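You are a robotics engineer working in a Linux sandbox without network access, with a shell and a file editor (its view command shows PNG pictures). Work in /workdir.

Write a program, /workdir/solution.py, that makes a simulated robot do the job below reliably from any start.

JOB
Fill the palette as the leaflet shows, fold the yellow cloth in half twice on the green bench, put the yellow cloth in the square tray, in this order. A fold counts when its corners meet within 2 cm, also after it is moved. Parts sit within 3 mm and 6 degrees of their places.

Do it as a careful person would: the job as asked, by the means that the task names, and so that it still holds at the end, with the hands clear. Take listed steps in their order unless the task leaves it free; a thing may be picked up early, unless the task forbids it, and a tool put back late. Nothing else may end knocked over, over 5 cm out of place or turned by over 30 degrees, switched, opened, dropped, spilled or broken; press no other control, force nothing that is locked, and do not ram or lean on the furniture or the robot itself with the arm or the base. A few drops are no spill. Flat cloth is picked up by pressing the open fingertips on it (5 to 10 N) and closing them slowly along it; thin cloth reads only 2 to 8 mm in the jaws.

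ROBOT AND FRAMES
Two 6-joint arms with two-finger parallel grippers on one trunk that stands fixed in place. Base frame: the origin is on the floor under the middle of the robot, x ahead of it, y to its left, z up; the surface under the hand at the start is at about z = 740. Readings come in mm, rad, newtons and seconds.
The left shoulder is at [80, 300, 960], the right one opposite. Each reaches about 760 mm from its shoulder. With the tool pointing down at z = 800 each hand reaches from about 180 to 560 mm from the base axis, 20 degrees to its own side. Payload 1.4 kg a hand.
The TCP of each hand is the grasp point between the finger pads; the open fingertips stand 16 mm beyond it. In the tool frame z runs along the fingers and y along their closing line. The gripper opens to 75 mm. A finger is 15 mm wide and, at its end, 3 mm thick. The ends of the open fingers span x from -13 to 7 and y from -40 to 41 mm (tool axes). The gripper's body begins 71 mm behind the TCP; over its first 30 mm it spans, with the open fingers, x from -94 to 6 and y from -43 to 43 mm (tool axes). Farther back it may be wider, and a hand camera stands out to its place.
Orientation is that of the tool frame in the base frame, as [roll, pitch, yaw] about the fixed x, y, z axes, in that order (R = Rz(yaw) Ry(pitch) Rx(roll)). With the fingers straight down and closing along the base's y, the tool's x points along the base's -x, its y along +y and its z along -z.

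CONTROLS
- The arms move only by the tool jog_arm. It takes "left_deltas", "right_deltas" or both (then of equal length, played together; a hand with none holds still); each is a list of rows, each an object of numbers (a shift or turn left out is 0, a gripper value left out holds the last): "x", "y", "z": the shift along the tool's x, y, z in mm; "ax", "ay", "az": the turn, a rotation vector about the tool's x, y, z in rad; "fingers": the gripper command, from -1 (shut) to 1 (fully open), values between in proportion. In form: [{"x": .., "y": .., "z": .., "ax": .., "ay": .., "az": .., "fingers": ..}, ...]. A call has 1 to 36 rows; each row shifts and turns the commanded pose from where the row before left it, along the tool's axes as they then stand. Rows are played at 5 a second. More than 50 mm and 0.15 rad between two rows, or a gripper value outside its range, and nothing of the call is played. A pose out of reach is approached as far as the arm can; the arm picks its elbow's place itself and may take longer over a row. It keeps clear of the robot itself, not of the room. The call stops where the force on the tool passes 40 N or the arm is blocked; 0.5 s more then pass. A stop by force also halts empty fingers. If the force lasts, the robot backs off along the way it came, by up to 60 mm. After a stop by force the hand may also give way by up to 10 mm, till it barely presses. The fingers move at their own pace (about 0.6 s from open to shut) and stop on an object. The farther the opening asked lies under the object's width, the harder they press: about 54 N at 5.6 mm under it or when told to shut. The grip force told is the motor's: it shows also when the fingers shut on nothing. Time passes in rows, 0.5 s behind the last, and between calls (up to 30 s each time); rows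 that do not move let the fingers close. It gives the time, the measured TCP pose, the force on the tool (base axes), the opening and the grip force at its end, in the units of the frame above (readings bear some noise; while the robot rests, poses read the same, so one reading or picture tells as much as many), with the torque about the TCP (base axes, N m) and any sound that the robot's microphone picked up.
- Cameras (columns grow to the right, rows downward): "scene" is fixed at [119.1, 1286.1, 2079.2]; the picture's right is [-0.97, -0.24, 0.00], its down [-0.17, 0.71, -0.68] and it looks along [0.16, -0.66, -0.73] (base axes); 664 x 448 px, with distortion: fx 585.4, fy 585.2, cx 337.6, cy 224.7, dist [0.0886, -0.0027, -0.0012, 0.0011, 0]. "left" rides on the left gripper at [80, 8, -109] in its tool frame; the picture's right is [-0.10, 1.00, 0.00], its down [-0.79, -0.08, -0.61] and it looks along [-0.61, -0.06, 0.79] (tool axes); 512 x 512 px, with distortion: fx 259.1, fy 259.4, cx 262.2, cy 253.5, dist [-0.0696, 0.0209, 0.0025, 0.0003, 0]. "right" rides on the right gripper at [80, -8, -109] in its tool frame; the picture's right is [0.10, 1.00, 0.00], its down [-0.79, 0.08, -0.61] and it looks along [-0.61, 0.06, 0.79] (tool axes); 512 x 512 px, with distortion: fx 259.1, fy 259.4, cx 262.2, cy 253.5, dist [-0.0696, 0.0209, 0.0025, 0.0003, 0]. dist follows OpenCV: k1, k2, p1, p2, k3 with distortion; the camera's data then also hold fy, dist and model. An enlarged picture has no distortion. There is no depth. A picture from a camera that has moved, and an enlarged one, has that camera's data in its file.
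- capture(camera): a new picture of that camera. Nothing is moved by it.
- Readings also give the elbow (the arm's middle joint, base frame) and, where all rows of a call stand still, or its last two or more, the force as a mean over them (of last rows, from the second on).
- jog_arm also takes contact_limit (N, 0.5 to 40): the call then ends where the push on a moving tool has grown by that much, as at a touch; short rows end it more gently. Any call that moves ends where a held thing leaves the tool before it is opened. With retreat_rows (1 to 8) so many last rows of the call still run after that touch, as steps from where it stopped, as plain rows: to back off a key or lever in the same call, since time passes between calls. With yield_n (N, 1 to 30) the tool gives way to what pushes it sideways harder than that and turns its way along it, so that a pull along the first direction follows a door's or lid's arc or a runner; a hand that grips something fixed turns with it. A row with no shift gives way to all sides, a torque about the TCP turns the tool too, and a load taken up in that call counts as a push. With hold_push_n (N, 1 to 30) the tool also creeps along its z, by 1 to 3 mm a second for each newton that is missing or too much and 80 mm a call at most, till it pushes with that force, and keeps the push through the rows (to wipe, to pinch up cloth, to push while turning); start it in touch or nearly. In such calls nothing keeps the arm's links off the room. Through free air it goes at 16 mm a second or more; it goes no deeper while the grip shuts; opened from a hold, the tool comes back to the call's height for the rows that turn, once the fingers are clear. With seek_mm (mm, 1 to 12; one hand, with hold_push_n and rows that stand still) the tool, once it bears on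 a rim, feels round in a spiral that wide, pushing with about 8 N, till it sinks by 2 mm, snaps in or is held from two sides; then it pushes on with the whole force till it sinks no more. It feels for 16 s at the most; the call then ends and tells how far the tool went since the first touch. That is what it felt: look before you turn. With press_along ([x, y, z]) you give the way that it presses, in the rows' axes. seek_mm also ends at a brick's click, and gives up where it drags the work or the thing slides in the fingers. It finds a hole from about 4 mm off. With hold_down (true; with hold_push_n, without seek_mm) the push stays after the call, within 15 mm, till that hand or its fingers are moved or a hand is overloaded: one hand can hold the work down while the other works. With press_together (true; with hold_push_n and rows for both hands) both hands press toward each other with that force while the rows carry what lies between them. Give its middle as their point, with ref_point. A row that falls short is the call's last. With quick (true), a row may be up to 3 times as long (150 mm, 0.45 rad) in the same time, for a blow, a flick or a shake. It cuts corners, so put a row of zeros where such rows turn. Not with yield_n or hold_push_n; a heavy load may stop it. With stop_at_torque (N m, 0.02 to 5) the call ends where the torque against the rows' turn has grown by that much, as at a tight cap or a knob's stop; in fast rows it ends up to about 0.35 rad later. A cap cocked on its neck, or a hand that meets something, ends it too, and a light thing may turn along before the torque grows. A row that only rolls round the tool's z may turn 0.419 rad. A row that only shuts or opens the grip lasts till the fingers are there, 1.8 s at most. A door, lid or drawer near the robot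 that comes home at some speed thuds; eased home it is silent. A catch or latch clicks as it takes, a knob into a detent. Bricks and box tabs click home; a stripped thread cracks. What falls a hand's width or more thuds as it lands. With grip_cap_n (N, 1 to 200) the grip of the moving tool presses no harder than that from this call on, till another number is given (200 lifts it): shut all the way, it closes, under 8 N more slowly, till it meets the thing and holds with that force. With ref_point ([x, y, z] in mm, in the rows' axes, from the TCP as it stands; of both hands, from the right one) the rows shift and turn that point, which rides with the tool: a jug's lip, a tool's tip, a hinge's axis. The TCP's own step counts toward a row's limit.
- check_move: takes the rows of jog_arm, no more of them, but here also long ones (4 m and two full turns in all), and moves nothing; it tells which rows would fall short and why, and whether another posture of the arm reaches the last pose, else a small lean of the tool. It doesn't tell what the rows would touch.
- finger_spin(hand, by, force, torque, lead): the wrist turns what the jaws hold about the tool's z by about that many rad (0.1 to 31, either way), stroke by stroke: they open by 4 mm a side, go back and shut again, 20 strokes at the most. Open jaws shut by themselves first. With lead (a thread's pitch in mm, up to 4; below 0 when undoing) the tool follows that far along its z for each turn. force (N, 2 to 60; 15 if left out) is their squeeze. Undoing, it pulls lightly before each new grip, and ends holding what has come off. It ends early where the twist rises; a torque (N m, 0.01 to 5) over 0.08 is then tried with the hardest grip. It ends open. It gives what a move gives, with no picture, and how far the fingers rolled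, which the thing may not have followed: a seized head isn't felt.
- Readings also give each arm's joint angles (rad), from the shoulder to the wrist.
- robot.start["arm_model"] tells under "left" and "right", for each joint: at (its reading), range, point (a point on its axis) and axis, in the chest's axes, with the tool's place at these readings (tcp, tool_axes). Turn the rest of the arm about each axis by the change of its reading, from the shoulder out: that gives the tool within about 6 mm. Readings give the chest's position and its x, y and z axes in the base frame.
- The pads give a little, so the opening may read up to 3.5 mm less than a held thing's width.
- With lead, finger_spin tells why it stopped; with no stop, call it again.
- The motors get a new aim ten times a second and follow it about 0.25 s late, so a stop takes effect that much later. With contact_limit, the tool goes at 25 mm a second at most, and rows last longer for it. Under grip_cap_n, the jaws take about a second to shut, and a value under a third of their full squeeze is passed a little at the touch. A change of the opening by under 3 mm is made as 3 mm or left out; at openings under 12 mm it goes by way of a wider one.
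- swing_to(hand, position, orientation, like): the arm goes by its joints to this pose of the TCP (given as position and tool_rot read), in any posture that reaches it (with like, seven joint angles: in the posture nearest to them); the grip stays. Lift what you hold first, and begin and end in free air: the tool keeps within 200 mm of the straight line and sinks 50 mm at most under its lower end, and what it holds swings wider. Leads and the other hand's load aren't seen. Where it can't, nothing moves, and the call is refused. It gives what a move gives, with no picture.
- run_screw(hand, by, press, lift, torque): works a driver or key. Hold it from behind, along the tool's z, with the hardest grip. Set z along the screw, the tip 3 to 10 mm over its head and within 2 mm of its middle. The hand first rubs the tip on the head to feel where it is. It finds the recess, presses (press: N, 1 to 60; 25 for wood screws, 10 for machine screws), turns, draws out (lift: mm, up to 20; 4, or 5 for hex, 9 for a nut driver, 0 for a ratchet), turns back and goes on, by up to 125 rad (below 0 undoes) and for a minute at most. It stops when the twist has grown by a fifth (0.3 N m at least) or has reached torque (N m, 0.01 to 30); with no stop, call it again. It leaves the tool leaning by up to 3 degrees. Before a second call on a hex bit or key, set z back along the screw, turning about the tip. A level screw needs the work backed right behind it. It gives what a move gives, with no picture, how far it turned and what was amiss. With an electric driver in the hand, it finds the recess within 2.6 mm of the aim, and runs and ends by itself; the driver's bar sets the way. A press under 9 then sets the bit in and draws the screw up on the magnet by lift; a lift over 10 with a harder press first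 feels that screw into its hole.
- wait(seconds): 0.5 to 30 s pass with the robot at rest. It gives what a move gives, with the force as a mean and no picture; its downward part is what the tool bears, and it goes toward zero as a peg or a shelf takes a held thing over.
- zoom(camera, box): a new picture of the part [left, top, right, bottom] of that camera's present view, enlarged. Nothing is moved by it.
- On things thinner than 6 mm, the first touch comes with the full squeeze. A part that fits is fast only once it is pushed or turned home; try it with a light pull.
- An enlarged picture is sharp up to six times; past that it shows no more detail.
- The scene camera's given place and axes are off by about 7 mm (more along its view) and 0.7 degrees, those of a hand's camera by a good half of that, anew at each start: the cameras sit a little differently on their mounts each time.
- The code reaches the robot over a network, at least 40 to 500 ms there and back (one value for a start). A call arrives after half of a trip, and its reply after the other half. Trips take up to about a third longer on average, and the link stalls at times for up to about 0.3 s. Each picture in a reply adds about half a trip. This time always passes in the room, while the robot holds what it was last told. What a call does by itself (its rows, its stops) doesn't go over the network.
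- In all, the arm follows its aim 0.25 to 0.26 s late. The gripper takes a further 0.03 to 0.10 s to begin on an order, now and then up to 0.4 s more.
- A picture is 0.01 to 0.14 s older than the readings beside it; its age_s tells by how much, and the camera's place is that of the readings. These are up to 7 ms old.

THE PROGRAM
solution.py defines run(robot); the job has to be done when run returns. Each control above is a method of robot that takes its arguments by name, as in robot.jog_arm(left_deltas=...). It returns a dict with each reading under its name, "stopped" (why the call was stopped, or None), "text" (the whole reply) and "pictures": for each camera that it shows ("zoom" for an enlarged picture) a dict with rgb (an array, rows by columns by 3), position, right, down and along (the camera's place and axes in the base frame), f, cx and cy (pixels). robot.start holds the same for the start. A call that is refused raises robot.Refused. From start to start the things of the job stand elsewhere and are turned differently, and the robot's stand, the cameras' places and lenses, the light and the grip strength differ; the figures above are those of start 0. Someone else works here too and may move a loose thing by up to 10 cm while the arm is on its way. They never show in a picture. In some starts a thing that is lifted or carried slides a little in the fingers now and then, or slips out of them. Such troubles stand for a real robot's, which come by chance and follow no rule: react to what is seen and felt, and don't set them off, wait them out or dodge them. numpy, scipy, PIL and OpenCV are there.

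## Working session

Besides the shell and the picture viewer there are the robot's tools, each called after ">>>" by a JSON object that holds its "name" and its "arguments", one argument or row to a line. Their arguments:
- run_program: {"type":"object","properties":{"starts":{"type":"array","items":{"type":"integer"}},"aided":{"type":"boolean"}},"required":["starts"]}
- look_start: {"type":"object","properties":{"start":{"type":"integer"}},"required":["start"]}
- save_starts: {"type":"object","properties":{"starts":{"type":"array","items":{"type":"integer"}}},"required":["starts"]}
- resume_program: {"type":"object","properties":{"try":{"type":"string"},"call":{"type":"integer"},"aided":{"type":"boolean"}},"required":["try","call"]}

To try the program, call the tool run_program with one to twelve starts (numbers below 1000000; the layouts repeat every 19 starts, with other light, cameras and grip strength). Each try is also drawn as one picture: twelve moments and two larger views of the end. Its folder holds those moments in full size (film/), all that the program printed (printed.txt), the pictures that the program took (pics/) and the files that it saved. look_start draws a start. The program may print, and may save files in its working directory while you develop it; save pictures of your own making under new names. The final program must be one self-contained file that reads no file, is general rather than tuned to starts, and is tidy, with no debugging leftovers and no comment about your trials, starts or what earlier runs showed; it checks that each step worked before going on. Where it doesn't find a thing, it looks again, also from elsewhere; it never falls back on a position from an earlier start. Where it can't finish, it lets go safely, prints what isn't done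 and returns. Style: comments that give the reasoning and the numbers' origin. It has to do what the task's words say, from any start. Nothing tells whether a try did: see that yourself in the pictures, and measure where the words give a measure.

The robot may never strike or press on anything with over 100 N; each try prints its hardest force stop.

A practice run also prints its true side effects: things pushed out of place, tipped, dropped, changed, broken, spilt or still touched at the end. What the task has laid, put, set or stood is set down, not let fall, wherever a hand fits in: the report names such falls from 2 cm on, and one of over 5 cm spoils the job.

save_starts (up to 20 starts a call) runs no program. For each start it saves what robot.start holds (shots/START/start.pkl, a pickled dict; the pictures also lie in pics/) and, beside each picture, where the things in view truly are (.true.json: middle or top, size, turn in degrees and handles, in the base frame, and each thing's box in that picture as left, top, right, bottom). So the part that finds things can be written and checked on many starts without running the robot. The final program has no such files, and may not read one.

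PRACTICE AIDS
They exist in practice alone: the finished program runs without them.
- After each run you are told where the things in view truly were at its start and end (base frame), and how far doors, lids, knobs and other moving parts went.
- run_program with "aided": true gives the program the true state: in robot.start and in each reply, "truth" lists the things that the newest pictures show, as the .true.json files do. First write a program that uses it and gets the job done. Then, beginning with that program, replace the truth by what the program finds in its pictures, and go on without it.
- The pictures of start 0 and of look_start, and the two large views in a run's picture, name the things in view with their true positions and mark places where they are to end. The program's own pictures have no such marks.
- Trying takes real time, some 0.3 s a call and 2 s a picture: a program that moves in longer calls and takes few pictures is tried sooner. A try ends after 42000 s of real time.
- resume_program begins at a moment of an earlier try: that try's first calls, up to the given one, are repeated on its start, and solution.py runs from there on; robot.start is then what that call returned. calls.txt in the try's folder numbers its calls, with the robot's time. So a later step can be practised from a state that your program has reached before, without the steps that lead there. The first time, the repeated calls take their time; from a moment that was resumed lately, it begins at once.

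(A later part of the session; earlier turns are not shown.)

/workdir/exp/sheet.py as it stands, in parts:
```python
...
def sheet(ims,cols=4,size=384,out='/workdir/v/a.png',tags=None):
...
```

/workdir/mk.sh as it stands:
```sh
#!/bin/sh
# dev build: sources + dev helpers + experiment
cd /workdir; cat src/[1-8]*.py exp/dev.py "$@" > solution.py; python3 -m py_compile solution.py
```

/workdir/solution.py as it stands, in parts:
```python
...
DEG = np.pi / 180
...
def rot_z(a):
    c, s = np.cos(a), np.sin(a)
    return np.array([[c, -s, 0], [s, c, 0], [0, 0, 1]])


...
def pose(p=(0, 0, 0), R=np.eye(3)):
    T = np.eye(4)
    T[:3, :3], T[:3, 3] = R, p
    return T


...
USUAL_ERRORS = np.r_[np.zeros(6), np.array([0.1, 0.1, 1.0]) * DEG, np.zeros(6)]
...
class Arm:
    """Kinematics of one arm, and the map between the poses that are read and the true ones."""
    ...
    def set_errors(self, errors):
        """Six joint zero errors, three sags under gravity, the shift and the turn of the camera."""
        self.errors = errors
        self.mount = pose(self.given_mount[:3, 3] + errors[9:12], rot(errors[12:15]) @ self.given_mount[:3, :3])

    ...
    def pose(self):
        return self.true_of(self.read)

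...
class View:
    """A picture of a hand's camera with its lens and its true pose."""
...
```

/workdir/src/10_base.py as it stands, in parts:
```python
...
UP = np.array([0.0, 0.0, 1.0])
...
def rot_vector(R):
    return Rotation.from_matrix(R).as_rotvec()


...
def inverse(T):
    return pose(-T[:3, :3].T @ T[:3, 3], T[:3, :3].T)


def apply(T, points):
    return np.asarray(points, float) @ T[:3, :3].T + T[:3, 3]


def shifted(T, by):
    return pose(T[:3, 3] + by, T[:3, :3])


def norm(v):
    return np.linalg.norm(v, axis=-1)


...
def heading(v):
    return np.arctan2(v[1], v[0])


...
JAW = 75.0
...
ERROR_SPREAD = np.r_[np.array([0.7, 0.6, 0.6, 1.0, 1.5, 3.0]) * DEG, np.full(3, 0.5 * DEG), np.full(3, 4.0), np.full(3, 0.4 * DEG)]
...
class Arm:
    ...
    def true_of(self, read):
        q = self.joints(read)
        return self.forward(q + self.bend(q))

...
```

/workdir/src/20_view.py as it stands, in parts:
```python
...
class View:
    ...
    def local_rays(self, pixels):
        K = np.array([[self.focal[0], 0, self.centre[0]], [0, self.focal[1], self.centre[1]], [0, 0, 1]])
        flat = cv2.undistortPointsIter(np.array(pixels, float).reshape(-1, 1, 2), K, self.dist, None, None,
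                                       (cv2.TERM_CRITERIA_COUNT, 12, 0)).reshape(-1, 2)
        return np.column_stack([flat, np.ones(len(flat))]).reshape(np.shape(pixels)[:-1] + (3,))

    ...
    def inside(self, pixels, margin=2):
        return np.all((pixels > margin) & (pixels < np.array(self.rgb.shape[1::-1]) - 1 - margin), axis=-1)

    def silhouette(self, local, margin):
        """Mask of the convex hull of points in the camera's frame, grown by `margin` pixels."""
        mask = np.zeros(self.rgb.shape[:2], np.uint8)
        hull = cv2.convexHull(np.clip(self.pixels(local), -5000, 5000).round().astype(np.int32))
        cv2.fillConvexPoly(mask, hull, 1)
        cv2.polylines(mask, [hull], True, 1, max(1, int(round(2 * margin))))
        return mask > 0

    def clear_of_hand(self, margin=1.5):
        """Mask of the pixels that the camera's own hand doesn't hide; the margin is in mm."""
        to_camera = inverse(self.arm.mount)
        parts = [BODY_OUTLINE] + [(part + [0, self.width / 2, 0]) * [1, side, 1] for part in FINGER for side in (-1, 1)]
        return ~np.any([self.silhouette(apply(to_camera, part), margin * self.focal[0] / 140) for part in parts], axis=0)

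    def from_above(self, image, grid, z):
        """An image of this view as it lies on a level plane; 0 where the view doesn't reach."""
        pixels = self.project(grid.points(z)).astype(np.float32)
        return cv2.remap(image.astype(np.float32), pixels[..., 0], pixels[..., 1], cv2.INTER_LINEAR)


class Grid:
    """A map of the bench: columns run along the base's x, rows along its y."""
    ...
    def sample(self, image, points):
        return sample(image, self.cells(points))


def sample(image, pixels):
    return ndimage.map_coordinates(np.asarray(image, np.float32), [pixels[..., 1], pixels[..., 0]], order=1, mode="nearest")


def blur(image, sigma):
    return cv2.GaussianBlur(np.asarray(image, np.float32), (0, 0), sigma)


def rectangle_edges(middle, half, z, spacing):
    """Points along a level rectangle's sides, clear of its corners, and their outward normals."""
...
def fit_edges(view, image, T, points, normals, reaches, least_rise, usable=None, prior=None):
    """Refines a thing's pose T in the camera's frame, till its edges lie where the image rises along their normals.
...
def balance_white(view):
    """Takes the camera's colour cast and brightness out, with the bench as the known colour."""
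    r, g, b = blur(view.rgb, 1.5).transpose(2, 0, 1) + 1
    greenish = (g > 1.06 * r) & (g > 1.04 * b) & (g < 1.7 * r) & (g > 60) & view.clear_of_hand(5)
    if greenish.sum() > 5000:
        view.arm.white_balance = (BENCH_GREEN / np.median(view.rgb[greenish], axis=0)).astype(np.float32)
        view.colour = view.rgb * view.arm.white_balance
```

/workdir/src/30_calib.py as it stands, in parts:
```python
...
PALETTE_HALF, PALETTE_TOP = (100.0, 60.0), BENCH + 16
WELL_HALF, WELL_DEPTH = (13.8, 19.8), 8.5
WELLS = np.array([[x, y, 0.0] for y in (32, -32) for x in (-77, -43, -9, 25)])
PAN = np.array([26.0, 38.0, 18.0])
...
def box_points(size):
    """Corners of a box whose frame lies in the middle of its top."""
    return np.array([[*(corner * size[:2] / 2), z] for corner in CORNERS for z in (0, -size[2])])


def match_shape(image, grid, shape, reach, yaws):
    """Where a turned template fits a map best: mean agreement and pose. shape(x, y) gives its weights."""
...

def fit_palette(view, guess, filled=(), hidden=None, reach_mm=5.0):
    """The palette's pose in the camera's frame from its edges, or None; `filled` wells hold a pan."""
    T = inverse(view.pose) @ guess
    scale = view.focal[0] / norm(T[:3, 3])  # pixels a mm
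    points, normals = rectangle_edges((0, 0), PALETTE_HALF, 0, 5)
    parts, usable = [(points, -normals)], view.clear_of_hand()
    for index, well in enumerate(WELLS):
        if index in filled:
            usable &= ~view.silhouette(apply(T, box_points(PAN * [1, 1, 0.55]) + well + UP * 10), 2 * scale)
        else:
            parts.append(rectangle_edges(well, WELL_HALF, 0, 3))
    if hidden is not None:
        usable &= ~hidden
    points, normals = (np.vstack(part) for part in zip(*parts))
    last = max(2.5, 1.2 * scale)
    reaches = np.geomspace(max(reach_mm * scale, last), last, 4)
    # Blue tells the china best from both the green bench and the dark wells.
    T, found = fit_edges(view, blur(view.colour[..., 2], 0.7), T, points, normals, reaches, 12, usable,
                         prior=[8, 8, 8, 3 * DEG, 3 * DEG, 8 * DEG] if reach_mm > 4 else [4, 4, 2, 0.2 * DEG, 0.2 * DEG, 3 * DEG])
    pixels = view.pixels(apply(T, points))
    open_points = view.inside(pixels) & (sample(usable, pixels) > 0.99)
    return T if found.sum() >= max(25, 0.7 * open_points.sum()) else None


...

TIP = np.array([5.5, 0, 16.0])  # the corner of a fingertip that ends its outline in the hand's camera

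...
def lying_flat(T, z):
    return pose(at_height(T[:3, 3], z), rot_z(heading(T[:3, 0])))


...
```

>>> {"name": "run_program", "arguments": {
  "starts": [1,3,4,9,10,13,15,30],
  "aided": true
}}

```text
start 1: the program ran to its end; ended at 88 s after 66 calls; force stops 0; side effects: none; picture: runs/009_start1/film.png
truly, at the start (base frame, mm): china palette middle [305.0, 370.0, 748.0], turned -90.0 degrees; yellow paint pan middle [484.0, 322.0, 758.0], turned -170.0 degrees; orange paint pan middle [430.0, 285.0, 758.0], turned -90.0 degrees; red paint pan middle [592.0, 405.0, 749.0], turned -10.0 degrees; purple paint pan middle [430.0, 474.0, 758.0], turned -90.0 degrees; blue paint pan middle [493.0, 197.0, 749.0], turned -100.0 degrees; green paint pan middle [419.0, 408.0, 758.0], turned -27.0 degrees; brown paint pan middle [500.0, 474.0, 758.0], turned -90.0 degrees; black paint pan middle [384.0, 206.0, 749.0], turned 108.0 degrees; yellow cloth middle [409.0, 96.0, 759.0], its own corners [[344.0, 115.0, 741.0], [392.0, 9.0, 741.0], [441.0, 2.0, 741.0], [482.0, 211.0, 775.0]], 27% lying open; green bench top [600.0, 300.0, 740.0], turned -90.0 degrees; square tray top [333.0, -149.0, 745.0], turned -85.0 degrees; square tray middle [333.0, -149.0, 755.0], turned -85.0 degrees; pan board middle [465.0, 380.0, 744.0], turned -90.0 degrees
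truly, at the end (base frame, mm): china palette middle [305.0, 370.0, 748.0], turned -90.0 degrees; yellow paint pan middle [484.0, 322.0, 758.0], turned -170.0 degrees; orange paint pan middle [430.0, 285.0, 758.0], turned -90.0 degrees; red paint pan middle [592.0, 405.0, 749.0], turned -10.0 degrees; purple paint pan middle [430.0, 474.0, 758.0], turned -90.0 degrees; blue paint pan middle [493.0, 197.0, 749.0], turned -100.0 degrees; green paint pan middle [419.0, 408.0, 758.0], turned -27.0 degrees; brown paint pan middle [500.0, 474.0, 758.0], turned -90.0 degrees; black paint pan middle [384.0, 206.0, 749.0], turned 108.0 degrees; yellow cloth middle [409.0, 96.0, 759.0], its own corners [[344.0, 115.0, 741.0], [392.0, 9.0, 741.0], [441.0, 2.0, 741.0], [482.0, 211.0, 775.0]], 27% lying open; green bench top [600.0, 300.0, 740.0], turned -90.0 degrees; square tray top [333.0, -149.0, 745.0], turned -85.0 degrees; pan board middle [465.0, 380.0, 744.0], turned -90.0 degrees; palette leaflet middle [774.0, 343.0, 873.0], turned -92.0 degrees
none 17
left 1 [2.15, -0.43, 0.66, 2.25, 0.37, -1.12, 0.64, -0.12, 0.93, -5.1, -5.89, 6.6, -0.38, -0.23, -0.02]
right 2 [2.21, -0.27, 0.1, -1.91, 1.8, 0.48, 0.39, 0.18, 0.67, -4.36, 0.84, -1.62, -0.27, 0.29, -0.14]
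pal [288.7 375.5 756.1] -87.59954302106611 rms [1.  1.1 1.2 1.  1.4 0.7] 140.44090747833252
real 232.73369073867798 1798681268.82571

start 3: the program ran to its end; ended at 95 s after 66 calls; force stops 0; side effects: none; picture: runs/009_start3/film.png
truly, at the start (base frame, mm): china palette middle [309.0, 355.0, 748.0], turned -91.0 degrees; yellow paint pan middle [500.0, 411.0, 758.0], turned -90.0 degrees; orange paint pan middle [378.0, 204.0, 749.0], turned 113.0 degrees; red paint pan middle [500.0, 348.0, 758.0], turned 0.0 degrees; purple paint pan middle [437.0, 459.0, 758.0], turned -100.0 degrees; blue paint pan middle [539.0, 290.0, 757.0], turned 59.0 degrees; green paint pan middle [430.0, 411.0, 758.0], turned 0.0 degrees; brown paint pan middle [524.0, 524.0, 753.0], turned -38.0 degrees; black paint pan middle [412.0, 355.0, 758.0], turned -69.0 degrees; yellow cloth middle [451.0, 120.0, 758.0], its own corners [[390.0, 145.0, 741.0], [445.0, 54.0, 741.0], [492.0, 32.0, 741.0], [565.0, 212.0, 741.0]], 25% lying open; green bench top [600.0, 300.0, 740.0], turned -90.0 degrees; square tray top [329.0, -214.0, 745.0], turned -93.0 degrees; pan board middle [465.0, 380.0, 744.0], turned -90.0 degrees; square tray middle [329.0, -214.0, 755.0], turned -93.0 degrees
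truly, at the end (base frame, mm): china palette middle [309.0, 355.0, 748.0], turned -91.0 degrees; yellow paint pan middle [500.0, 411.0, 758.0], turned -90.0 degrees; orange paint pan middle [378.0, 204.0, 749.0], turned 113.0 degrees; red paint pan middle [500.0, 348.0, 758.0], turned 0.0 degrees; purple paint pan middle [437.0, 459.0, 758.0], turned -100.0 degrees; blue paint pan middle [539.0, 290.0, 757.0], turned 59.0 degrees; green paint pan middle [430.0, 411.0, 758.0], turned 0.0 degrees; brown paint pan middle [524.0, 524.0, 753.0], turned -38.0 degrees; black paint pan middle [412.0, 355.0, 758.0], turned -69.0 degrees; yellow cloth middle [451.0, 120.0, 758.0], its own corners [[390.0, 145.0, 741.0], [445.0, 54.0, 741.0], [492.0, 32.0, 741.0], [565.0, 212.0, 741.0]], 25% lying open; green bench top [600.0, 300.0, 740.0], turned -90.0 degrees; square tray top [329.0, -214.0, 745.0], turned -93.0 degrees; pan board middle [465.0, 380.0, 744.0], turned -90.0 degrees; palette leaflet middle [746.0, 364.0, 873.0], turned -96.0 degrees; square tray middle [329.0, -214.0, 755.0], turned -93.0 degrees
left 1 [2.34, -0.38, 0.73, 2.79, 0.99, -1.12, 0.49, -0.05, 0.89, -1.74, -0.89, 2.58, 0.47, 0.05, -0.65]
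right 1 [1.55, -0.09, 0.59, -1.25, 0.04, -0.7, 0.15, 0.0, 0.55, -7.45, 2.84, 2.51, -0.18, -0.17, 0.01]
pal [292.3 361.8 755.9] -88.75083822647335 rms [1.1 0.9 0.6 0.6 1.1 0.6] 156.1005027294159
real 263.9377808570862 1798681268.8734531

start 4: the program ran to its end; ended at 95 s after 66 calls; force stops 0; side effects: none; picture: runs/009_start4/film.png
truly, at the start (base frame, mm): china palette middle [256.0, 243.0, 748.0], turned -97.0 degrees; yellow paint pan middle [438.0, 207.0, 758.0], turned -149.0 degrees; orange paint pan middle [380.0, 185.0, 758.0], turned -90.0 degrees; red paint pan middle [449.0, 107.0, 749.0], turned -100.0 degrees; purple paint pan middle [349.0, 408.0, 756.0], turned 135.0 degrees; blue paint pan middle [530.0, 308.0, 749.0], turned -5.0 degrees; green paint pan middle [380.0, 311.0, 758.0], turned 0.0 degrees; brown paint pan middle [406.0, 375.0, 758.0], turned 38.0 degrees; black paint pan middle [384.0, 113.0, 749.0], turned -75.0 degrees; yellow cloth middle [333.0, -68.0, 763.0], its own corners [[260.0, -47.0, 741.0], [304.0, -156.0, 741.0], [362.0, -157.0, 741.0], [400.0, 37.0, 742.0]], 24% lying open; green bench top [550.0, 200.0, 740.0], turned -90.0 degrees; square tray top [307.0, -304.0, 745.0], turned -88.0 degrees; pan board middle [415.0, 280.0, 744.0], turned -90.0 degrees; square tray middle [307.0, -304.0, 755.0], turned -88.0 degrees
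truly, at the end (base frame, mm): china palette middle [256.0, 243.0, 748.0], turned -97.0 degrees; yellow paint pan middle [438.0, 207.0, 758.0], turned -149.0 degrees; orange paint pan middle [380.0, 185.0, 758.0], turned -90.0 degrees; red paint pan middle [449.0, 107.0, 749.0], turned -100.0 degrees; purple paint pan middle [349.0, 408.0, 756.0], turned 135.0 degrees; blue paint pan middle [530.0, 308.0, 749.0], turned -5.0 degrees; green paint pan middle [380.0, 311.0, 758.0], turned 0.0 degrees; brown paint pan middle [406.0, 375.0, 758.0], turned 38.0 degrees; black paint pan middle [384.0, 113.0, 749.0], turned -75.0 degrees; yellow cloth middle [333.0, -68.0, 763.0], its own corners [[260.0, -47.0, 741.0], [304.0, -156.0, 741.0], [362.0, -157.0, 741.0], [400.0, 37.0, 742.0]], 24% lying open; green bench top [550.0, 200.0, 740.0], turned -90.0 degrees; square tray top [307.0, -304.0, 745.0], turned -88.0 degrees; pan board middle [415.0, 280.0, 744.0], turned -90.0 degrees; square tray middle [307.0, -304.0, 755.0], turned -88.0 degrees; palette leaflet middle [724.0, 217.0, 873.0], turned -77.0 degrees; blue t-shirt middle [531.0, 788.0, 772.0], its own corners (two of the hem, then the upper outer ends) [[536.0, 709.0, 741.0], [527.0, 781.0, 741.0], [629.0, 837.0, 741.0], [454.0, 733.0, 741.0]], the middle of its top edge [553.0, 872.0, 745.0], 21% lying open
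none 14
none 15
none 16
left 2 [0.61, -0.01, -0.16, 2.27, 2.99, -0.49, 0.06, 0.01, 1.12, -2.03, -0.58, -0.63, -0.2, -0.18, -0.21]
right 2 [-1.08, -0.2, 0.06, 3.49, -0.38, -0.09, 0.71, 0.12, 2.24, -2.64, -1.43, 6.27, -0.34, 0.25, -0.53]
pal [247.9 238.3 755.6] -97.11948226247026 rms [13.   2.8  6.4  0.7  0.7  0.4] 147.57695245742798
real 248.6199254989624 1798681266.4364762

start 9: the program ran to its end; ended at 88 s after 66 calls; force stops 0; side effects: none; picture: runs/009_start9/film.png
truly, at the start (base frame, mm): china palette middle [354.0, 339.0, 748.0], turned -90.0 degrees; yellow paint pan middle [645.0, 393.0, 749.0], turned -19.0 degrees; orange paint pan middle [433.0, 200.0, 749.0], turned -57.0 degrees; red paint pan middle [541.0, 381.0, 758.0], turned -19.0 degrees; purple paint pan middle [480.0, 474.0, 758.0], turned -90.0 degrees; blue paint pan middle [550.0, 285.0, 758.0], turned -90.0 degrees; green paint pan middle [502.0, 204.0, 749.0], turned -137.0 degrees; brown paint pan middle [569.0, 480.0, 758.0], turned -53.0 degrees; black paint pan middle [480.0, 348.0, 758.0], turned -90.0 degrees; yellow cloth middle [432.0, 95.0, 759.0], its own corners [[364.0, 108.0, 741.0], [425.0, 18.0, 741.0], [474.0, 13.0, 741.0], [548.0, 186.0, 743.0]], 24% lying open; green bench top [650.0, 300.0, 740.0], turned -90.0 degrees; square tray top [395.0, -236.0, 745.0], turned -99.0 degrees; pan board middle [515.0, 380.0, 744.0], turned -90.0 degrees; square tray middle [395.0, -236.0, 755.0], turned -99.0 degrees
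truly, at the end (base frame, mm): china palette middle [354.0, 339.0, 748.0], turned -90.0 degrees; yellow paint pan middle [645.0, 393.0, 749.0], turned -19.0 degrees; orange paint pan middle [433.0, 200.0, 749.0], turned -57.0 degrees; red paint pan middle [541.0, 381.0, 758.0], turned -19.0 degrees; purple paint pan middle [480.0, 474.0, 758.0], turned -90.0 degrees; blue paint pan middle [550.0, 285.0, 758.0], turned -90.0 degrees; green paint pan middle [502.0, 204.0, 749.0], turned -137.0 degrees; brown paint pan middle [569.0, 480.0, 758.0], turned -53.0 degrees; black paint pan middle [480.0, 348.0, 758.0], turned -90.0 degrees; yellow cloth middle [432.0, 95.0, 759.0], its own corners [[364.0, 108.0, 741.0], [425.0, 18.0, 741.0], [474.0, 13.0, 741.0], [548.0, 186.0, 743.0]], 24% lying open; green bench top [650.0, 300.0, 740.0], turned -90.0 degrees; square tray top [395.0, -236.0, 745.0], turned -99.0 degrees; pan board middle [515.0, 380.0, 744.0], turned -90.0 degrees; palette leaflet middle [849.0, 354.0, 873.0], turned -90.0 degrees; square tray middle [395.0, -236.0, 755.0], turned -99.0 degrees; blue t-shirt middle [631.0, 888.0, 772.0], its own corners (two of the hem, then the upper outer ends) [[636.0, 809.0, 741.0], [627.0, 881.0, 741.0], [729.0, 937.0, 741.0], [554.0, 833.0, 741.0]], the middle of its top edge [653.0, 972.0, 745.0], 21% lying open
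none 4
none 5
none 7
none 8
none 12
none 13
left 1 [0.05, -0.16, -0.11, -0.33, 1.13, 0.03, -0.05, 0.17, 0.98, -6.94, 0.02, 4.98, -0.27, -0.37, -0.3]
right 2 [0.75, -0.27, -0.09, -0.27, 3.67, -0.86, 0.11, 0.11, 0.85, -2.45, 0.23, 0.28, -0.76, 0.01, -0.18]
pal [356.6 336.4 756.1] -90.11317092396142 rms [0.5 0.8 0.7 0.7 0.8 0.4] 139.04399704933167
real 223.6692636013031 1798681271.1595547

start 10: the program ran to its end; ended at 88 s after 66 calls; force stops 0; side effects: none; picture: runs/009_start10/film.png
truly, at the start (base frame, mm): china palette middle [360.0, 318.0, 748.0], turned -90.0 degrees; yellow paint pan middle [613.0, 333.0, 753.0], turned -176.0 degrees; orange paint pan middle [447.0, 168.0, 749.0], turned -30.0 degrees; red paint pan middle [640.0, 296.0, 749.0], turned 178.0 degrees; purple paint pan middle [573.0, 380.0, 758.0], turned 86.0 degrees; blue paint pan middle [591.0, 165.0, 749.0], turned -60.0 degrees; green paint pan middle [516.0, 146.0, 749.0], turned 19.0 degrees; brown paint pan middle [479.0, 460.0, 755.0], turned 32.0 degrees; black paint pan middle [474.0, 332.0, 758.0], turned -102.0 degrees; yellow cloth middle [508.0, -8.0, 766.0], its own corners [[425.0, -3.0, 741.0], [488.0, -82.0, 741.0], [539.0, -84.0, 741.0], [587.0, 113.0, 741.0]], 24% lying open; green bench top [650.0, 250.0, 740.0], turned -90.0 degrees; square tray top [422.0, -273.0, 745.0], turned -86.0 degrees; square tray middle [422.0, -273.0, 755.0], turned -86.0 degrees
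truly, at the end (base frame, mm): china palette middle [360.0, 318.0, 748.0], turned -90.0 degrees; yellow paint pan middle [613.0, 333.0, 753.0], turned -176.0 degrees; orange paint pan middle [447.0, 168.0, 749.0], turned -30.0 degrees; red paint pan middle [640.0, 296.0, 749.0], turned 178.0 degrees; purple paint pan middle [573.0, 380.0, 758.0], turned 86.0 degrees; blue paint pan middle [591.0, 165.0, 749.0], turned -60.0 degrees; green paint pan middle [516.0, 146.0, 749.0], turned 19.0 degrees; brown paint pan middle [479.0, 460.0, 755.0], turned 32.0 degrees; black paint pan middle [474.0, 332.0, 758.0], turned -102.0 degrees; yellow cloth middle [508.0, -8.0, 766.0], its own corners [[425.0, -3.0, 741.0], [488.0, -82.0, 741.0], [539.0, -84.0, 741.0], [587.0, 113.0, 741.0]], 24% lying open; green bench top [650.0, 250.0, 740.0], turned -90.0 degrees; square tray top [422.0, -273.0, 745.0], turned -86.0 degrees; pan board middle [515.0, 330.0, 744.0], turned -90.0 degrees; square tray middle [422.0, -273.0, 755.0], turned -86.0 degrees; blue t-shirt middle [631.0, 838.0, 772.0], its own corners (two of the hem, then the upper outer ends) [[636.0, 759.0, 741.0], [627.0, 831.0, 741.0], [729.0, 887.0, 741.0], [554.0, 783.0, 741.0]], the middle of its top edge [653.0, 922.0, 745.0], 21% lying open; palette leaflet middle [845.0, 265.0, 873.0], turned -108.0 degrees
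left 2 [-1.2, -0.01, -0.81, -3.03, 0.74, 5.82, 0.14, -0.17, 0.72, -2.56, 1.98, -6.8, 0.02, 0.38, -0.2]
right 2 [-0.96, 0.91, -0.19, -1.57, 0.68, -2.55, -0.19, -0.09, 0.88, -5.62, -0.25, 9.13, 0.09, -0.17, 0.15]
pal [378.9 312.9 755.2] -91.64324155391098 rms [1.2 1.8 0.7 0.9 0.7 0.7] 142.1459400653839
real 240.13866472244263 1798681271.173279

start 13: the program ran to its end; ended at 81 s after 64 calls; force stops 0; side effects: none; picture: runs/009_start13/film.png
truly, at the start (base frame, mm): china palette middle [255.0, 420.0, 748.0], turned -90.0 degrees; yellow paint pan middle [546.0, 397.0, 749.0], turned -39.0 degrees; orange paint pan middle [370.0, 258.0, 749.0], turned -64.0 degrees; red paint pan middle [481.0, 353.0, 758.0], turned 84.0 degrees; purple paint pan middle [380.0, 524.0, 758.0], turned -90.0 degrees; blue paint pan middle [437.0, 274.0, 749.0], turned 174.0 degrees; green paint pan middle [389.0, 447.0, 758.0], turned 32.0 degrees; brown paint pan middle [450.0, 524.0, 758.0], turned -90.0 degrees; black paint pan middle [306.0, 261.0, 749.0], turned 117.0 degrees; yellow cloth middle [414.0, 134.0, 762.0], its own corners [[350.0, 165.0, 741.0], [386.0, 59.0, 741.0], [440.0, 40.0, 741.0], [502.0, 245.0, 741.0]], 27% lying open; green bench top [550.0, 350.0, 740.0], turned -90.0 degrees; square tray top [283.0, -150.0, 745.0], turned -87.0 degrees; square tray middle [283.0, -150.0, 755.0], turned -87.0 degrees; pan board middle [415.0, 430.0, 744.0], turned -90.0 degrees
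truly, at the end (base frame, mm): china palette middle [255.0, 420.0, 748.0], turned -90.0 degrees; yellow paint pan middle [546.0, 397.0, 749.0], turned -39.0 degrees; orange paint pan middle [370.0, 258.0, 749.0], turned -64.0 degrees; red paint pan middle [481.0, 353.0, 758.0], turned 84.0 degrees; purple paint pan middle [380.0, 524.0, 758.0], turned -90.0 degrees; blue paint pan middle [437.0, 274.0, 749.0], turned 174.0 degrees; green paint pan middle [389.0, 447.0, 758.0], turned 32.0 degrees; brown paint pan middle [450.0, 524.0, 758.0], turned -90.0 degrees; black paint pan middle [306.0, 261.0, 749.0], turned 117.0 degrees; yellow cloth middle [414.0, 134.0, 762.0], its own corners [[350.0, 165.0, 741.0], [386.0, 59.0, 741.0], [440.0, 40.0, 741.0], [502.0, 245.0, 741.0]], 27% lying open; green bench top [550.0, 350.0, 740.0], turned -90.0 degrees; square tray top [283.0, -150.0, 745.0], turned -87.0 degrees; pan board middle [415.0, 430.0, 744.0], turned -90.0 degrees; palette leaflet middle [733.0, 390.0, 873.0], turned -86.0 degrees; blue t-shirt middle [531.0, 938.0, 772.0], its own corners (two of the hem, then the upper outer ends) [[536.0, 859.0, 741.0], [527.0, 931.0, 741.0], [629.0, 987.0, 741.0], [454.0, 883.0, 741.0]], the middle of its top edge [553.0, 1022.0, 745.0], 21% lying open
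left 2 [0.56, -0.53, 0.57, 2.12, -0.11, 1.64, 0.59, 0.06, 0.77, -4.11, 1.29, 3.65, -0.04, 0.21, -0.07]
right 1 [0.79, 0.33, 0.33, 0.1, 0.38, -0.25, 0.39, 0.17, 0.58, -0.15, 2.0, -7.1, 0.27, -0.29, 0.09]
pal [242.1 424.4 756.4] -89.30054480886035 rms [1.1 0.8 0.7 0.5 0.8 0.6] 136.79018092155457
real 236.57597827911377 1798681306.0790389

start 15: the program ran to its end; ended at 107 s after 66 calls; force stops 0; side effects: none; picture: runs/009_start15/film.png
truly, at the start (base frame, mm): china palette middle [254.0, 374.0, 748.0], turned -88.0 degrees; yellow paint pan middle [490.0, 409.0, 757.0], turned 120.0 degrees; orange paint pan middle [352.0, 209.0, 749.0], turned 170.0 degrees; red paint pan middle [450.0, 348.0, 758.0], turned 0.0 degrees; purple paint pan middle [395.0, 475.0, 758.0], turned -107.0 degrees; blue paint pan middle [477.0, 278.0, 758.0], turned 24.0 degrees; green paint pan middle [403.0, 286.0, 758.0], turned -10.0 degrees; brown paint pan middle [464.0, 471.0, 758.0], turned 147.0 degrees; black paint pan middle [380.0, 348.0, 758.0], turned -90.0 degrees; yellow cloth middle [345.0, 78.0, 758.0], its own corners [[277.0, 91.0, 741.0], [349.0, 11.0, 741.0], [414.0, 2.0, 741.0], [381.0, 234.0, 748.0]], 32% lying open; green bench top [550.0, 300.0, 740.0], turned -90.0 degrees; square tray top [303.0, -166.0, 745.0], turned -74.0 degrees; pan board middle [415.0, 380.0, 744.0], turned -90.0 degrees; square tray middle [303.0, -166.0, 755.0], turned -74.0 degrees; palette leaflet middle [702.0, 286.0, 873.0], turned -98.0 degrees
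truly, at the end (base frame, mm): china palette middle [254.0, 374.0, 748.0], turned -88.0 degrees; yellow paint pan middle [490.0, 409.0, 757.0], turned 120.0 degrees; orange paint pan middle [352.0, 209.0, 749.0], turned 170.0 degrees; red paint pan middle [450.0, 348.0, 758.0], turned 0.0 degrees; purple paint pan middle [395.0, 475.0, 758.0], turned -107.0 degrees; blue paint pan middle [477.0, 278.0, 758.0], turned 24.0 degrees; green paint pan middle [403.0, 286.0, 758.0], turned -10.0 degrees; brown paint pan middle [464.0, 471.0, 758.0], turned 147.0 degrees; black paint pan middle [380.0, 348.0, 758.0], turned -90.0 degrees; yellow cloth middle [345.0, 78.0, 758.0], its own corners [[277.0, 91.0, 741.0], [349.0, 11.0, 741.0], [414.0, 2.0, 741.0], [381.0, 234.0, 748.0]], 32% lying open; green bench top [550.0, 300.0, 740.0], turned -90.0 degrees; square tray top [303.0, -166.0, 745.0], turned -74.0 degrees; pan board middle [415.0, 380.0, 744.0], turned -90.0 degrees; palette leaflet middle [702.0, 286.0, 873.0], turned -98.0 degrees; square tray middle [303.0, -166.0, 755.0], turned -74.0 degrees
left 1 [1.5, -0.66, 0.96, 2.83, -1.03, -1.75, 0.29, 0.28, 1.2, 0.22, -3.87, 0.98, -0.39, 0.03, -0.43]
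right 1 [2.35, 0.01, 0.01, -1.44, 1.5, -1.71, 0.31, 0.07, 0.63, 3.03, 4.43, -2.1, 0.35, -0.07, -0.0]
pal [235.5 380.3 756.7] -86.19876884595024 rms [1.2 0.8 0.9 0.5 1.  0.5] 174.5762255191803
real 299.024530172348 1798681306.8052008

start 30: the program ran to its end; ended at 90 s after 66 calls; force stops 0; side effects: none; picture: runs/009_start30/film.png
truly, at the start (base frame, mm): china palette middle [255.0, 320.0, 748.0], turned -90.0 degrees; yellow paint pan middle [528.0, 331.0, 749.0], turned 113.0 degrees; orange paint pan middle [349.0, 150.0, 749.0], turned 103.0 degrees; red paint pan middle [461.0, 307.0, 758.0], turned -37.0 degrees; purple paint pan middle [352.0, 457.0, 756.0], turned -125.0 degrees; blue paint pan middle [451.0, 150.0, 749.0], turned 61.0 degrees; green paint pan middle [380.0, 361.0, 758.0], turned 0.0 degrees; brown paint pan middle [426.0, 413.0, 758.0], turned -90.0 degrees; black paint pan middle [367.0, 246.0, 758.0], turned -49.0 degrees; yellow cloth middle [393.0, 42.0, 760.0], its own corners [[321.0, 43.0, 741.0], [400.0, -27.0, 741.0], [454.0, -37.0, 741.0], [414.0, 174.0, 741.0]], 28% lying open; green bench top [550.0, 250.0, 740.0], turned -90.0 degrees; square tray top [295.0, -272.0, 745.0], turned -85.0 degrees; pan board middle [415.0, 330.0, 744.0], turned -90.0 degrees; square tray middle [295.0, -272.0, 755.0], turned -85.0 degrees
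truly, at the end (base frame, mm): china palette middle [255.0, 320.0, 748.0], turned -90.0 degrees; yellow paint pan middle [528.0, 331.0, 749.0], turned 113.0 degrees; orange paint pan middle [349.0, 150.0, 749.0], turned 103.0 degrees; red paint pan middle [461.0, 307.0, 758.0], turned -37.0 degrees; purple paint pan middle [352.0, 457.0, 756.0], turned -125.0 degrees; blue paint pan middle [451.0, 150.0, 749.0], turned 61.0 degrees; green paint pan middle [380.0, 361.0, 758.0], turned 0.0 degrees; brown paint pan middle [426.0, 413.0, 758.0], turned -90.0 degrees; black paint pan middle [367.0, 246.0, 758.0], turned -49.0 degrees; yellow cloth middle [393.0, 42.0, 760.0], its own corners [[321.0, 43.0, 741.0], [400.0, -27.0, 741.0], [454.0, -37.0, 741.0], [414.0, 174.0, 741.0]], 28% lying open; green bench top [550.0, 250.0, 740.0], turned -90.0 degrees; square tray top [295.0, -272.0, 745.0], turned -85.0 degrees; pan board middle [415.0, 330.0, 744.0], turned -90.0 degrees; square tray middle [295.0, -272.0, 755.0], turned -85.0 degrees; blue t-shirt middle [531.0, 838.0, 772.0], its own corners (two of the hem, then the upper outer ends) [[536.0, 759.0, 741.0], [527.0, 831.0, 741.0], [629.0, 887.0, 741.0], [454.0, 783.0, 741.0]], the middle of its top edge [553.0, 922.0, 745.0], 21% lying open; palette leaflet middle [734.0, 219.0, 873.0], turned -106.0 degrees
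left 2 [1.25, -0.33, -0.11, 1.26, 3.1, 0.02, 0.5, -0.21, 0.91, 3.24, 0.18, -7.62, 0.12, -0.36, 0.14]
right 2 [0.39, 0.01, 0.16, 0.31, 0.67, -4.24, 0.39, 0.44, 0.75, 6.52, 0.06, 0.35, -0.25, 0.09, 0.59]
pal [251.1 317.8 755.9] -89.45636256907412 rms [0.7 1.1 1.2 0.6 1.1 0.7] 144.9387617111206
real 242.55490803718567 1798681266.4354453
```

```bash
cd /workdir
cat > exp/off.py <<'E'
"offline helpers"
import sys,glob,os
sys.path.insert(0,'/workdir/exp'); from sheet import sheet
for f in sorted(glob.glob('/workdir/src/[1-8]*.py')): exec(compile(open(f).read(),f,'exec'))
import pickle,time
np.set_printoptions(precision=1,suppress=True,linewidth=200)
def load(run):
    run=run if os.path.exists(run) else '/workdir/runs/'+run
    L=pickle.load(open(f'{run}/log.pkl','rb')); S=pickle.load(open(f'{run}/state.pkl','rb')); return L,S
_st=pickle.load(open('/workdir/shots/0/start.pkl','rb'))
def mkarm(l):
    a=Arm(l['cam'],_st); a.given_mount=l['given']; e=np.r_[l['errors'],np.zeros(len(USUAL_ERRORS)-len(l['errors']))]; a.set_errors(e); a.white_balance=l['wb']; return a
def mkview(l,a=None):
    a=a or mkarm(l); a.read=l['read']; a.width=l['width']; return View(l['pic'],a)
def bgr(v): return np.ascontiguousarray(v.colour.clip(0,255).astype('u1')[:,:,::-1])
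def truth_pose(t): return pose(t['centre'],rot_z(t['yaw']*DEG))
E
python3 - <<'E'
import sys; sys.path.insert(0,'exp')
from off import *
ims=[]
for run,ids in (('009_start9',(1,4,5,12)),('009_start4',(14,15,13)),('009_start3',(1,))):
    L,S=load(run); ims+=[L[i]['pic']['rgb'][:,:,::-1] for i in ids]
sheet(ims)
E
```

```text
(no output)
```

View /workdir/v/a.png

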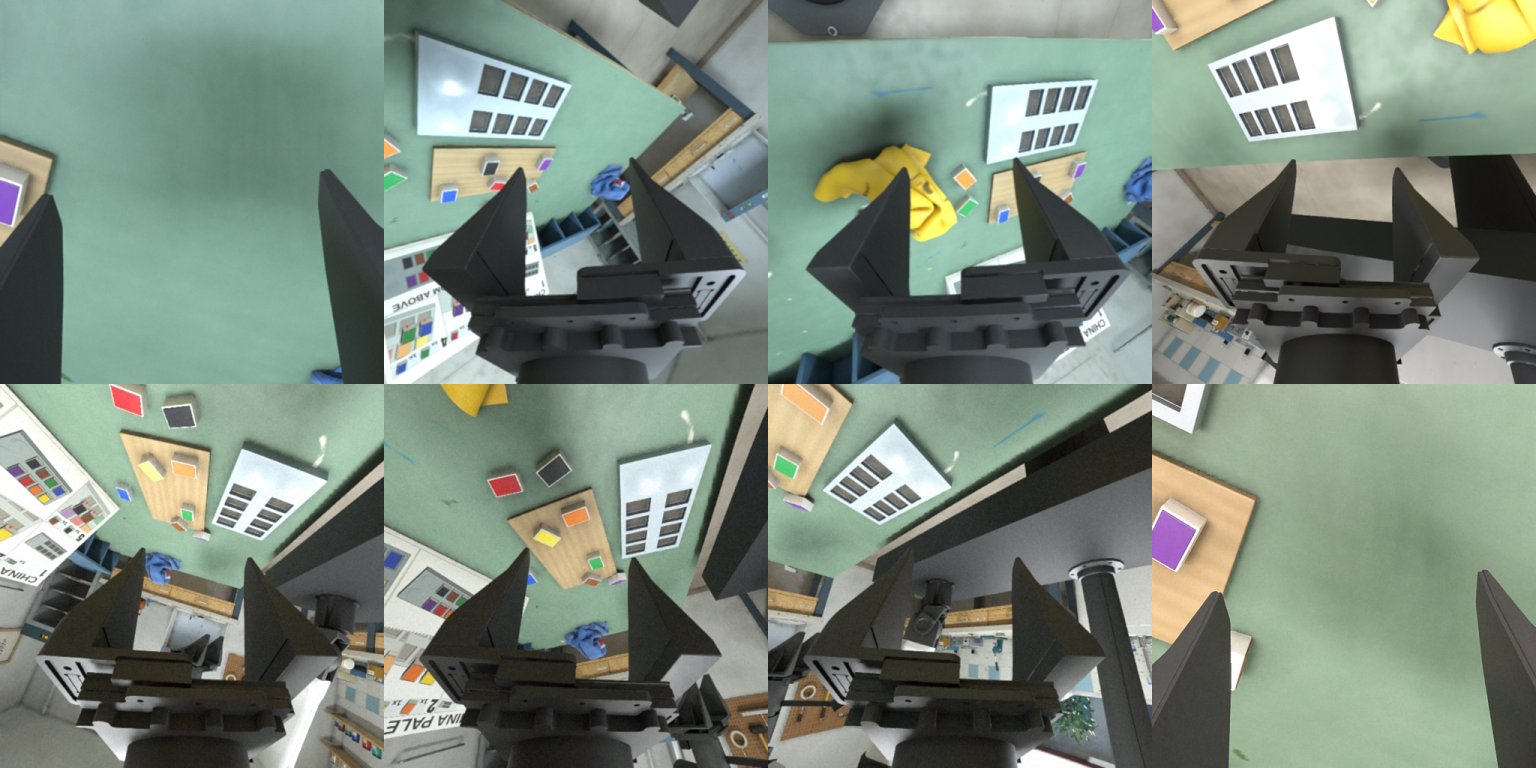

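```bash
cd /workdir; python3 - <<'E'
s=open('src/30_calib.py').read()
a=s.index('def fit_palette'); b=s.index('TIP = np.array')
s=s[:a]+'''def fit_palette(view, guess, filled=(), hidden=None, rough=False):
    """The palette's pose in the camera's frame from its edges, or None; `filled` wells hold a pan.

    A `rough` fit also finds the camera's tilt and height; otherwise these are trusted.
    """
    T = inverse(view.pose) @ guess
    scale = view.focal[0] / norm(T[:3, 3])  # pixels a mm
    # Blue tells the china best from both the green bench and the dark wells.
    image, usable = blur(view.colour[..., 2], 0.7), view.clear_of_hand()
    if hidden is not None:
        usable &= ~hidden
    for index in filled:
        usable &= ~view.silhouette(apply(T, box_points(PAN * [1, 1, 0.55]) + WELLS[index] + UP * 10), 2 * scale)
    outline, outward = rectangle_edges((0, 0), PALETTE_HALF, 0, 5)
    parts = [(outline, -outward)] + [rectangle_edges(well, WELL_HALF, 0, 3) for i, well in enumerate(WELLS) if i not in filled]
    points, normals = (np.vstack(part) for part in zip(*parts))
    last = max(2.5, 1.2 * scale)
    prior = [8, 8, 8, 3 * DEG, 3 * DEG, 8 * DEG] if rough else [4, 4, 1.5, 0.2 * DEG, 0.2 * DEG, 3 * DEG]
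    T, found = fit_edges(view, image, T, points, normals, np.geomspace((10 if rough else 5) * scale + 1, last, 5), 12, usable, prior)
    pixels = view.pixels(apply(T, points))
    open_points = view.inside(pixels) & (sample(usable, pixels) > 0.99)
    return T if found.sum() >= max(25, 0.75 * open_points.sum()) else None


def search_palette(view, filled=(), near=None):
    """The palette's pose in the camera's frame, or None; searched anywhere or `near` a pose."""
    def shape(x, y):
        weights = np.where((abs(x) < PALETTE_HALF[0]) & (abs(y) < PALETTE_HALF[1]), 1.0,
                           -1.0 * ((abs(x) < PALETTE_HALF[0] + 10) & (abs(y) < PALETTE_HALF[1] + 10)))
        for index, well in enumerate(WELLS):
            weights[(abs(x - well[0]) < WELL_HALF[0]) & (abs(y - well[1]) < WELL_HALF[1])] = -1.0 * (index not in filled)
        return weights

    r, g, b = blur(view.colour, 0.8).transpose(2, 0, 1) + 1
    # The wells' floors may shine, so they are only told as darker than the china around them.
    around = cv2.morphologyEx(b, cv2.MORPH_CLOSE, np.ones((45, 45), np.uint8))
    china = np.where((b > 100) & (b > 0.72 * around) & (b > 0.93 * g) & (b > 0.93 * r), 1.0, -1.0) * view.clear_of_hand()
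    if near is None:
        grid, yaws = Grid((100, -300), (800, 800), 3.0), np.arange(0, 360, 4) * DEG
    else:
        grid, yaws = Grid(near[:2, 3] - 250, near[:2, 3] + 250, 3.0), heading(near[:3, 0]) + np.arange(-42, 43, 3) * DEG
    score, guess = match_shape(view.from_above(china, grid, PALETTE_TOP), grid, shape, 132, yaws)
    return fit_palette(view, shifted(guess, UP * PALETTE_TOP), filled, rough=True) if score > 0.3 else None


def fingertips(views):
    """Rays (camera frame, at depth 1) to the open fingertips, with the side they are on.

    In the median of pictures from many poses the dark fingers stand before an even ground.
    """
    view, rays, fine = views[0], [], 4
    bright = np.median([each.colour.max(2) for each in views], axis=0).astype(np.float32)
    for side in (-1, 1):
        tip = apply(inverse(view.arm.given_mount), TIP + [0, side * (JAW / 2 + 1), 0])
        half = 22  # pixels; the camera may sit up to 10 mm off
        left, top = view.pixels(tip).round().astype(int) - half
        window = cv2.resize(bright[top:top + 3 * half, left:left + 2 * half], None, fx=fine, fy=fine, interpolation=cv2.INTER_CUBIC)
        dark, light = np.percentile(window[-half * fine:], 15), np.percentile(window[:half * fine], 30)
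        labels, _ = ndimage.label(window < (dark + light) / 2)
        rows, columns = np.nonzero(labels == np.bincount(labels[-1], minlength=2)[1:].argmax() + 1)
        if light > 1.3 * dark and rows.size and rows.min() > 0:
            end = np.array([columns[rows <= rows.min() + fine].mean() + 0.5, rows.min()]) / fine - 0.5
            rays.append((side, view.local_rays(end + [left, top])))
    return rays


'''+s[b:]
open('src/30_calib.py','w').write(s)
E
cat > exp/an3.py <<'E'
from off import *
out={}
for run in sorted(glob.glob('/workdir/runs/009_*')):
    L,S=load(run); arms={}; sight=[]; near=None; views={'left':[],'right':[]}
    for i,l in enumerate(L):
        if l['tag'] not in('first','cal'): continue
        a=arms.setdefault(l['cam'],mkarm(l)); v=mkview(l,a); balance_white(v); views[a.name].append(v)
        s=search_palette(v,near=near)
        if s is None: print(run[-8:],'none',i); continue
        if near is None: near=lying_flat(v.pose@s,PALETTE_TOP)
        sight.append((a.name,l['read'],s))
    tips={n:fingertips(v) for n,v in views.items()}
    zt={n:dict(t) for n,t in S['tips'].items()}
    print(run[-8:],[((r-zt[n][sd])[:2]*259).round(2).tolist() for n in tips for sd,r in tips[n] if sd in zt[n]],[len(t) for t in tips.values()])
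    out[run]=dict(sight=sight,tips=tips,given={n:a.given_mount for n,a in arms.items()},pal=shifted(truth_pose(L[-1]['truth']['china palette']),UP*8))
pickle.dump(out,open('/workdir/exp/sight.pkl','wb'))
E
cd exp; python3 an3.py
cat > an4.py <<'E'
from off import *
np.set_printoptions(precision=2)
D=pickle.load(open('sight.pkl','rb'))
for name,sb,st in (('plain',1e-3,1e-3),('base',15,1e-3),('tool',1e-3,15)):
  print(name)
  for run,d in D.items():
    for n in ('left','right'):
        a=Arm(n,_st) if 0 else mkarm(dict(cam=n,given=d['given'][n],errors=USUAL_ERRORS,wb=1))
        def res(x):
            a.set_errors(USUAL_ERRORS+x[:15]*ERROR_SPREAD*np.r_[[2]*6,[1]*9]); r=[]
            for m,read,s in d['sight']:
                if m!=n: continue
                e=inverse(shifted(a.true_of(read),x[15:18]*sb)@pose(x[18:21]*st)@a.mount)@d['pal']
                r.append(np.r_[(e[:3,3]-s[:3,3])/.7,rot_vector(e[:3,:3].T@s[:3,:3])/(.25*DEG)])
            for side,ray in d['tips'][n]:
                tip=apply(inverse(a.mount),TIP+[0,side*38.5,0]); r.append((tip-ray*tip[2])[:2]/.25)
            return np.r_[np.concatenate(r),x]
        s=least_squares(res,np.zeros(21),method='lm'); res(s.x)
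        if name!='plain' : print(run[-3:],n[0],round(2*s.cost),(a.errors/np.r_[[DEG]*9,1,1,1,[DEG]*3])[:12],s.x[15:18]*sb+s.x[18:]*st)
        else: print(round(2*s.cost),end=' ')
E
python3 an4.py
```

```text
9_start1 none 17
9_start1 [[-0.05, -0.18], [-0.34, -0.06], [-0.47, -0.22]] [2, 2]
_start10 [[-0.56, -0.06], [-0.14, -0.01], [-0.58, -0.91], [-0.29, -0.02]] [2, 2]
_start13 [[-0.5, -0.11], [0.03, -0.37], [-0.43, -0.4]] [2, 2]
_start15 [[-0.14, 0.08], [-0.28, 0.16]] [2, 2]
9_start3 [[0.08, -0.43], [-0.26, 0.08]] [2, 2]
_start30 [[-0.42, 0.16], [-0.3, -0.28], [-21.82, -12.65], [-17.08, 17.12]] [2, 2]
9_start4 none 13
9_start4 none 14
9_start4 none 15
9_start4 none 16
9_start4 none 17
9_start4 [[-0.55, -0.15], [-0.17, 0.09], [-0.31, -0.07], [-0.47, 0.19]] [2, 2]
9_start9 none 5
9_start9 none 7
9_start9 none 8
9_start9 none 12
9_start9 none 13
9_start9 [[-0.08, -0.23], [-0.39, -0.14], [-0.27, -0.21]] [2, 2]
plain
696 104 997 137 383 73 687 152 839 75 159 1178 182 39 62 34 base
rt1 l 147 [-0.13 -0.55  0.57  2.37  0.32 -0.91  0.59 -0.41  1.06 -6.68 -4.78  7.83] [12.92  2.45  0.29]
rt1 r 55 [-0.11  0.4   0.5  -3.11  1.91  0.5   0.26  0.24  0.88 -4.57  1.01 -1.37] [-12.58   2.2    6.29]
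t10 l 50 [ 0.55  0.04 -0.64 -3.28  0.71  5.95  0.08 -0.02  0.74 -2.9   2.18 -6.4 ] [-18.74  -5.08   2.3 ]
t10 r 129 [ 0.15  0.84  0.28 -1.85  0.39 -2.93 -0.06 -0.3   0.91 -6.29  0.38  9.63] [-4.2  -1.35  3.07]
t13 l 76 [-0.09 -0.67  0.1   2.65 -0.09  1.75  0.57 -0.08  0.69 -4.85  0.99  4.38] [11.03 -2.53 -2.3 ]
t13 r 64 [ 0.05  0.27  0.35 -0.3   0.51  0.05  0.32  0.41  1.04 -2.98  0.23 -3.74] [ 2.03 -4.67  1.51]
t15 l 90 [-0.13 -0.87  0.2   3.74 -1.05 -1.58  0.42 -0.13  0.89 -0.63 -3.2   2.09] [16.11 -2.03 -3.96]
t15 r 141 [ 0.29 -0.66  0.12 -1.03  1.48 -3.19  0.45  0.35  0.6  -0.04  4.55 -1.2 ] [-4.95  1.29 -3.69]
rt3 l 86 [ 0.02 -0.43  1.32  2.19  1.01 -1.47  0.43  0.15  1.04 -2.49 -0.1   3.61] [14.22  2.93  3.81]
rt3 r 42 [-0.4  -0.09  0.35 -1.42  0.21 -0.13  0.16  0.13  0.82 -9.17  1.4   5.16] [-8.04 -1.16  0.9 ]
t30 l 74 [ 0.57 -0.26  0.2   0.89  3.12 -0.28  0.48 -0.03  1.03  3.06  0.49 -7.55] [3.75 4.87 2.05]
t30 r 1142 [-0.55 -0.24  2.11 -2.06  0.34 -2.81  0.65 -0.22  1.49 -4.04  4.8   8.91] [-3.76 -3.32 13.16]
rt4 l 49 [ 0.78  0.1  -0.27  2.26  3.01 -0.3   0.03  0.04  1.14 -2.59 -0.97  0.17] [7.21 4.35 1.34]
rt4 r 16 [-0.3   0.14  0.67  3.14 -0.27  0.48  0.05 -0.11  0.79 -2.58 -1.03  6.13] [13.21 -2.79  2.14]
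rt9 l 39 [ 0.51 -0.03 -0.53 -0.13  1.14  0.02 -0.33  0.07  0.83 -8.71  1.41  7.28] [-4.04 -0.73  1.15]
rt9 r 29 [ 0.72 -0.56  0.14 -0.19  3.65 -1.02  0.22  0.11  0.83 -2.6   0.35  0.38] [-2.2   3.56 -0.6 ]
tool
rt1 l 606 [-0.32  0.47 -2.79  4.07  0.2  -1.1  -1.12 -0.28 -0.04 -7.87 -4.53  9.84] [0.43 0.55 8.23]
rt1 r 79 [ 1.16 -0.15  0.66 -2.64  2.3   1.44  0.32  0.12  0.36 -5.18  1.01  0.37] [ 2.39 -1.   -5.03]
t10 l 584 [ 0.18 -1.54  3.82 -5.36  0.87  5.68  2.21  0.88  0.39 -3.15  2.05 -4.47] [  3.83  -0.76 -17.47]
t10 r 81 [ 0.67  1.16  0.29 -1.71  0.63 -2.37 -0.13 -0.46  0.3  -7.14  0.36 11.91] [ 1.99 -1.2  -8.91]
t13 l 341 [-1.36  1.07 -2.85  3.74 -0.02  0.63 -0.55  0.55  0.02 -5.97  1.16  6.72] [1.43 1.78 4.58]
t13 r 29 [-0.24  0.84  0.03  0.13  0.32 -0.21  0.21  0.07  0.59 -3.3   0.36 -1.48] [ 3.46  0.02 -7.57]
t15 l 481 [-1.38  1.95 -5.84  6.77 -0.88 -2.93 -1.22  0.44 -0.2  -1.57 -2.71  4.08] [ 0.21  2.75 14.81]
t15 r 56 [ 0.84 -0.26  0.5  -1.71  1.67 -3.28  0.39  0.25  0.58 -1.17  5.61  2.01] [ 4.63  2.27 -4.59]
rt3 l 621 [-0.12  1.04 -4.31  5.48  0.94 -2.09 -1.49  1.31 -0.44 -3.99  0.51  5.44] [ 0.6   1.43 11.83]
rt3 r 55 [ 0.23 -0.73  1.45 -1.74  0.3   0.09  0.43  0.14  0.45 -9.3   1.65  6.48] [ 1.84  0.4  -4.26]
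t30 l 136 [ 1.18  0.22 -1.92  2.38  2.99  0.04 -0.12 -0.38  0.47  2.06  1.07 -5.86] [0.86 1.85 3.19]
t30 r 127 [ 0.21  0.71 -0.48  0.13  0.7  -0.7   0.07  0.47  0.76 -7.3   2.4  17.94] [ 14.28  -8.37 -18.22]
rt4 l 156 [ 1.67  1.04 -2.76  3.68  2.83  0.09 -0.25  0.26  0.43 -3.36 -0.27  1.69] [0.27 1.46 3.52]
rt4 r 21 [-1.41  2.   -1.37  3.46 -0.6  -0.63  0.17 -0.04  0.84 -2.61 -0.92  6.54] [ 1.94  2.27 -8.31]
rt9 l 24 [ 0.45 -0.36  0.19 -0.29  1.11 -0.13  0.13 -0.06  0.87 -9.02  1.44  8.75] [ 2.74  0.87 -4.08]
rt9 r 15 [ 0.92 -0.46  0.04 -0.32  3.57 -1.01  0.11  0.1   0.85 -2.77  1.04  1.37] [2.38 1.32 0.78]
```

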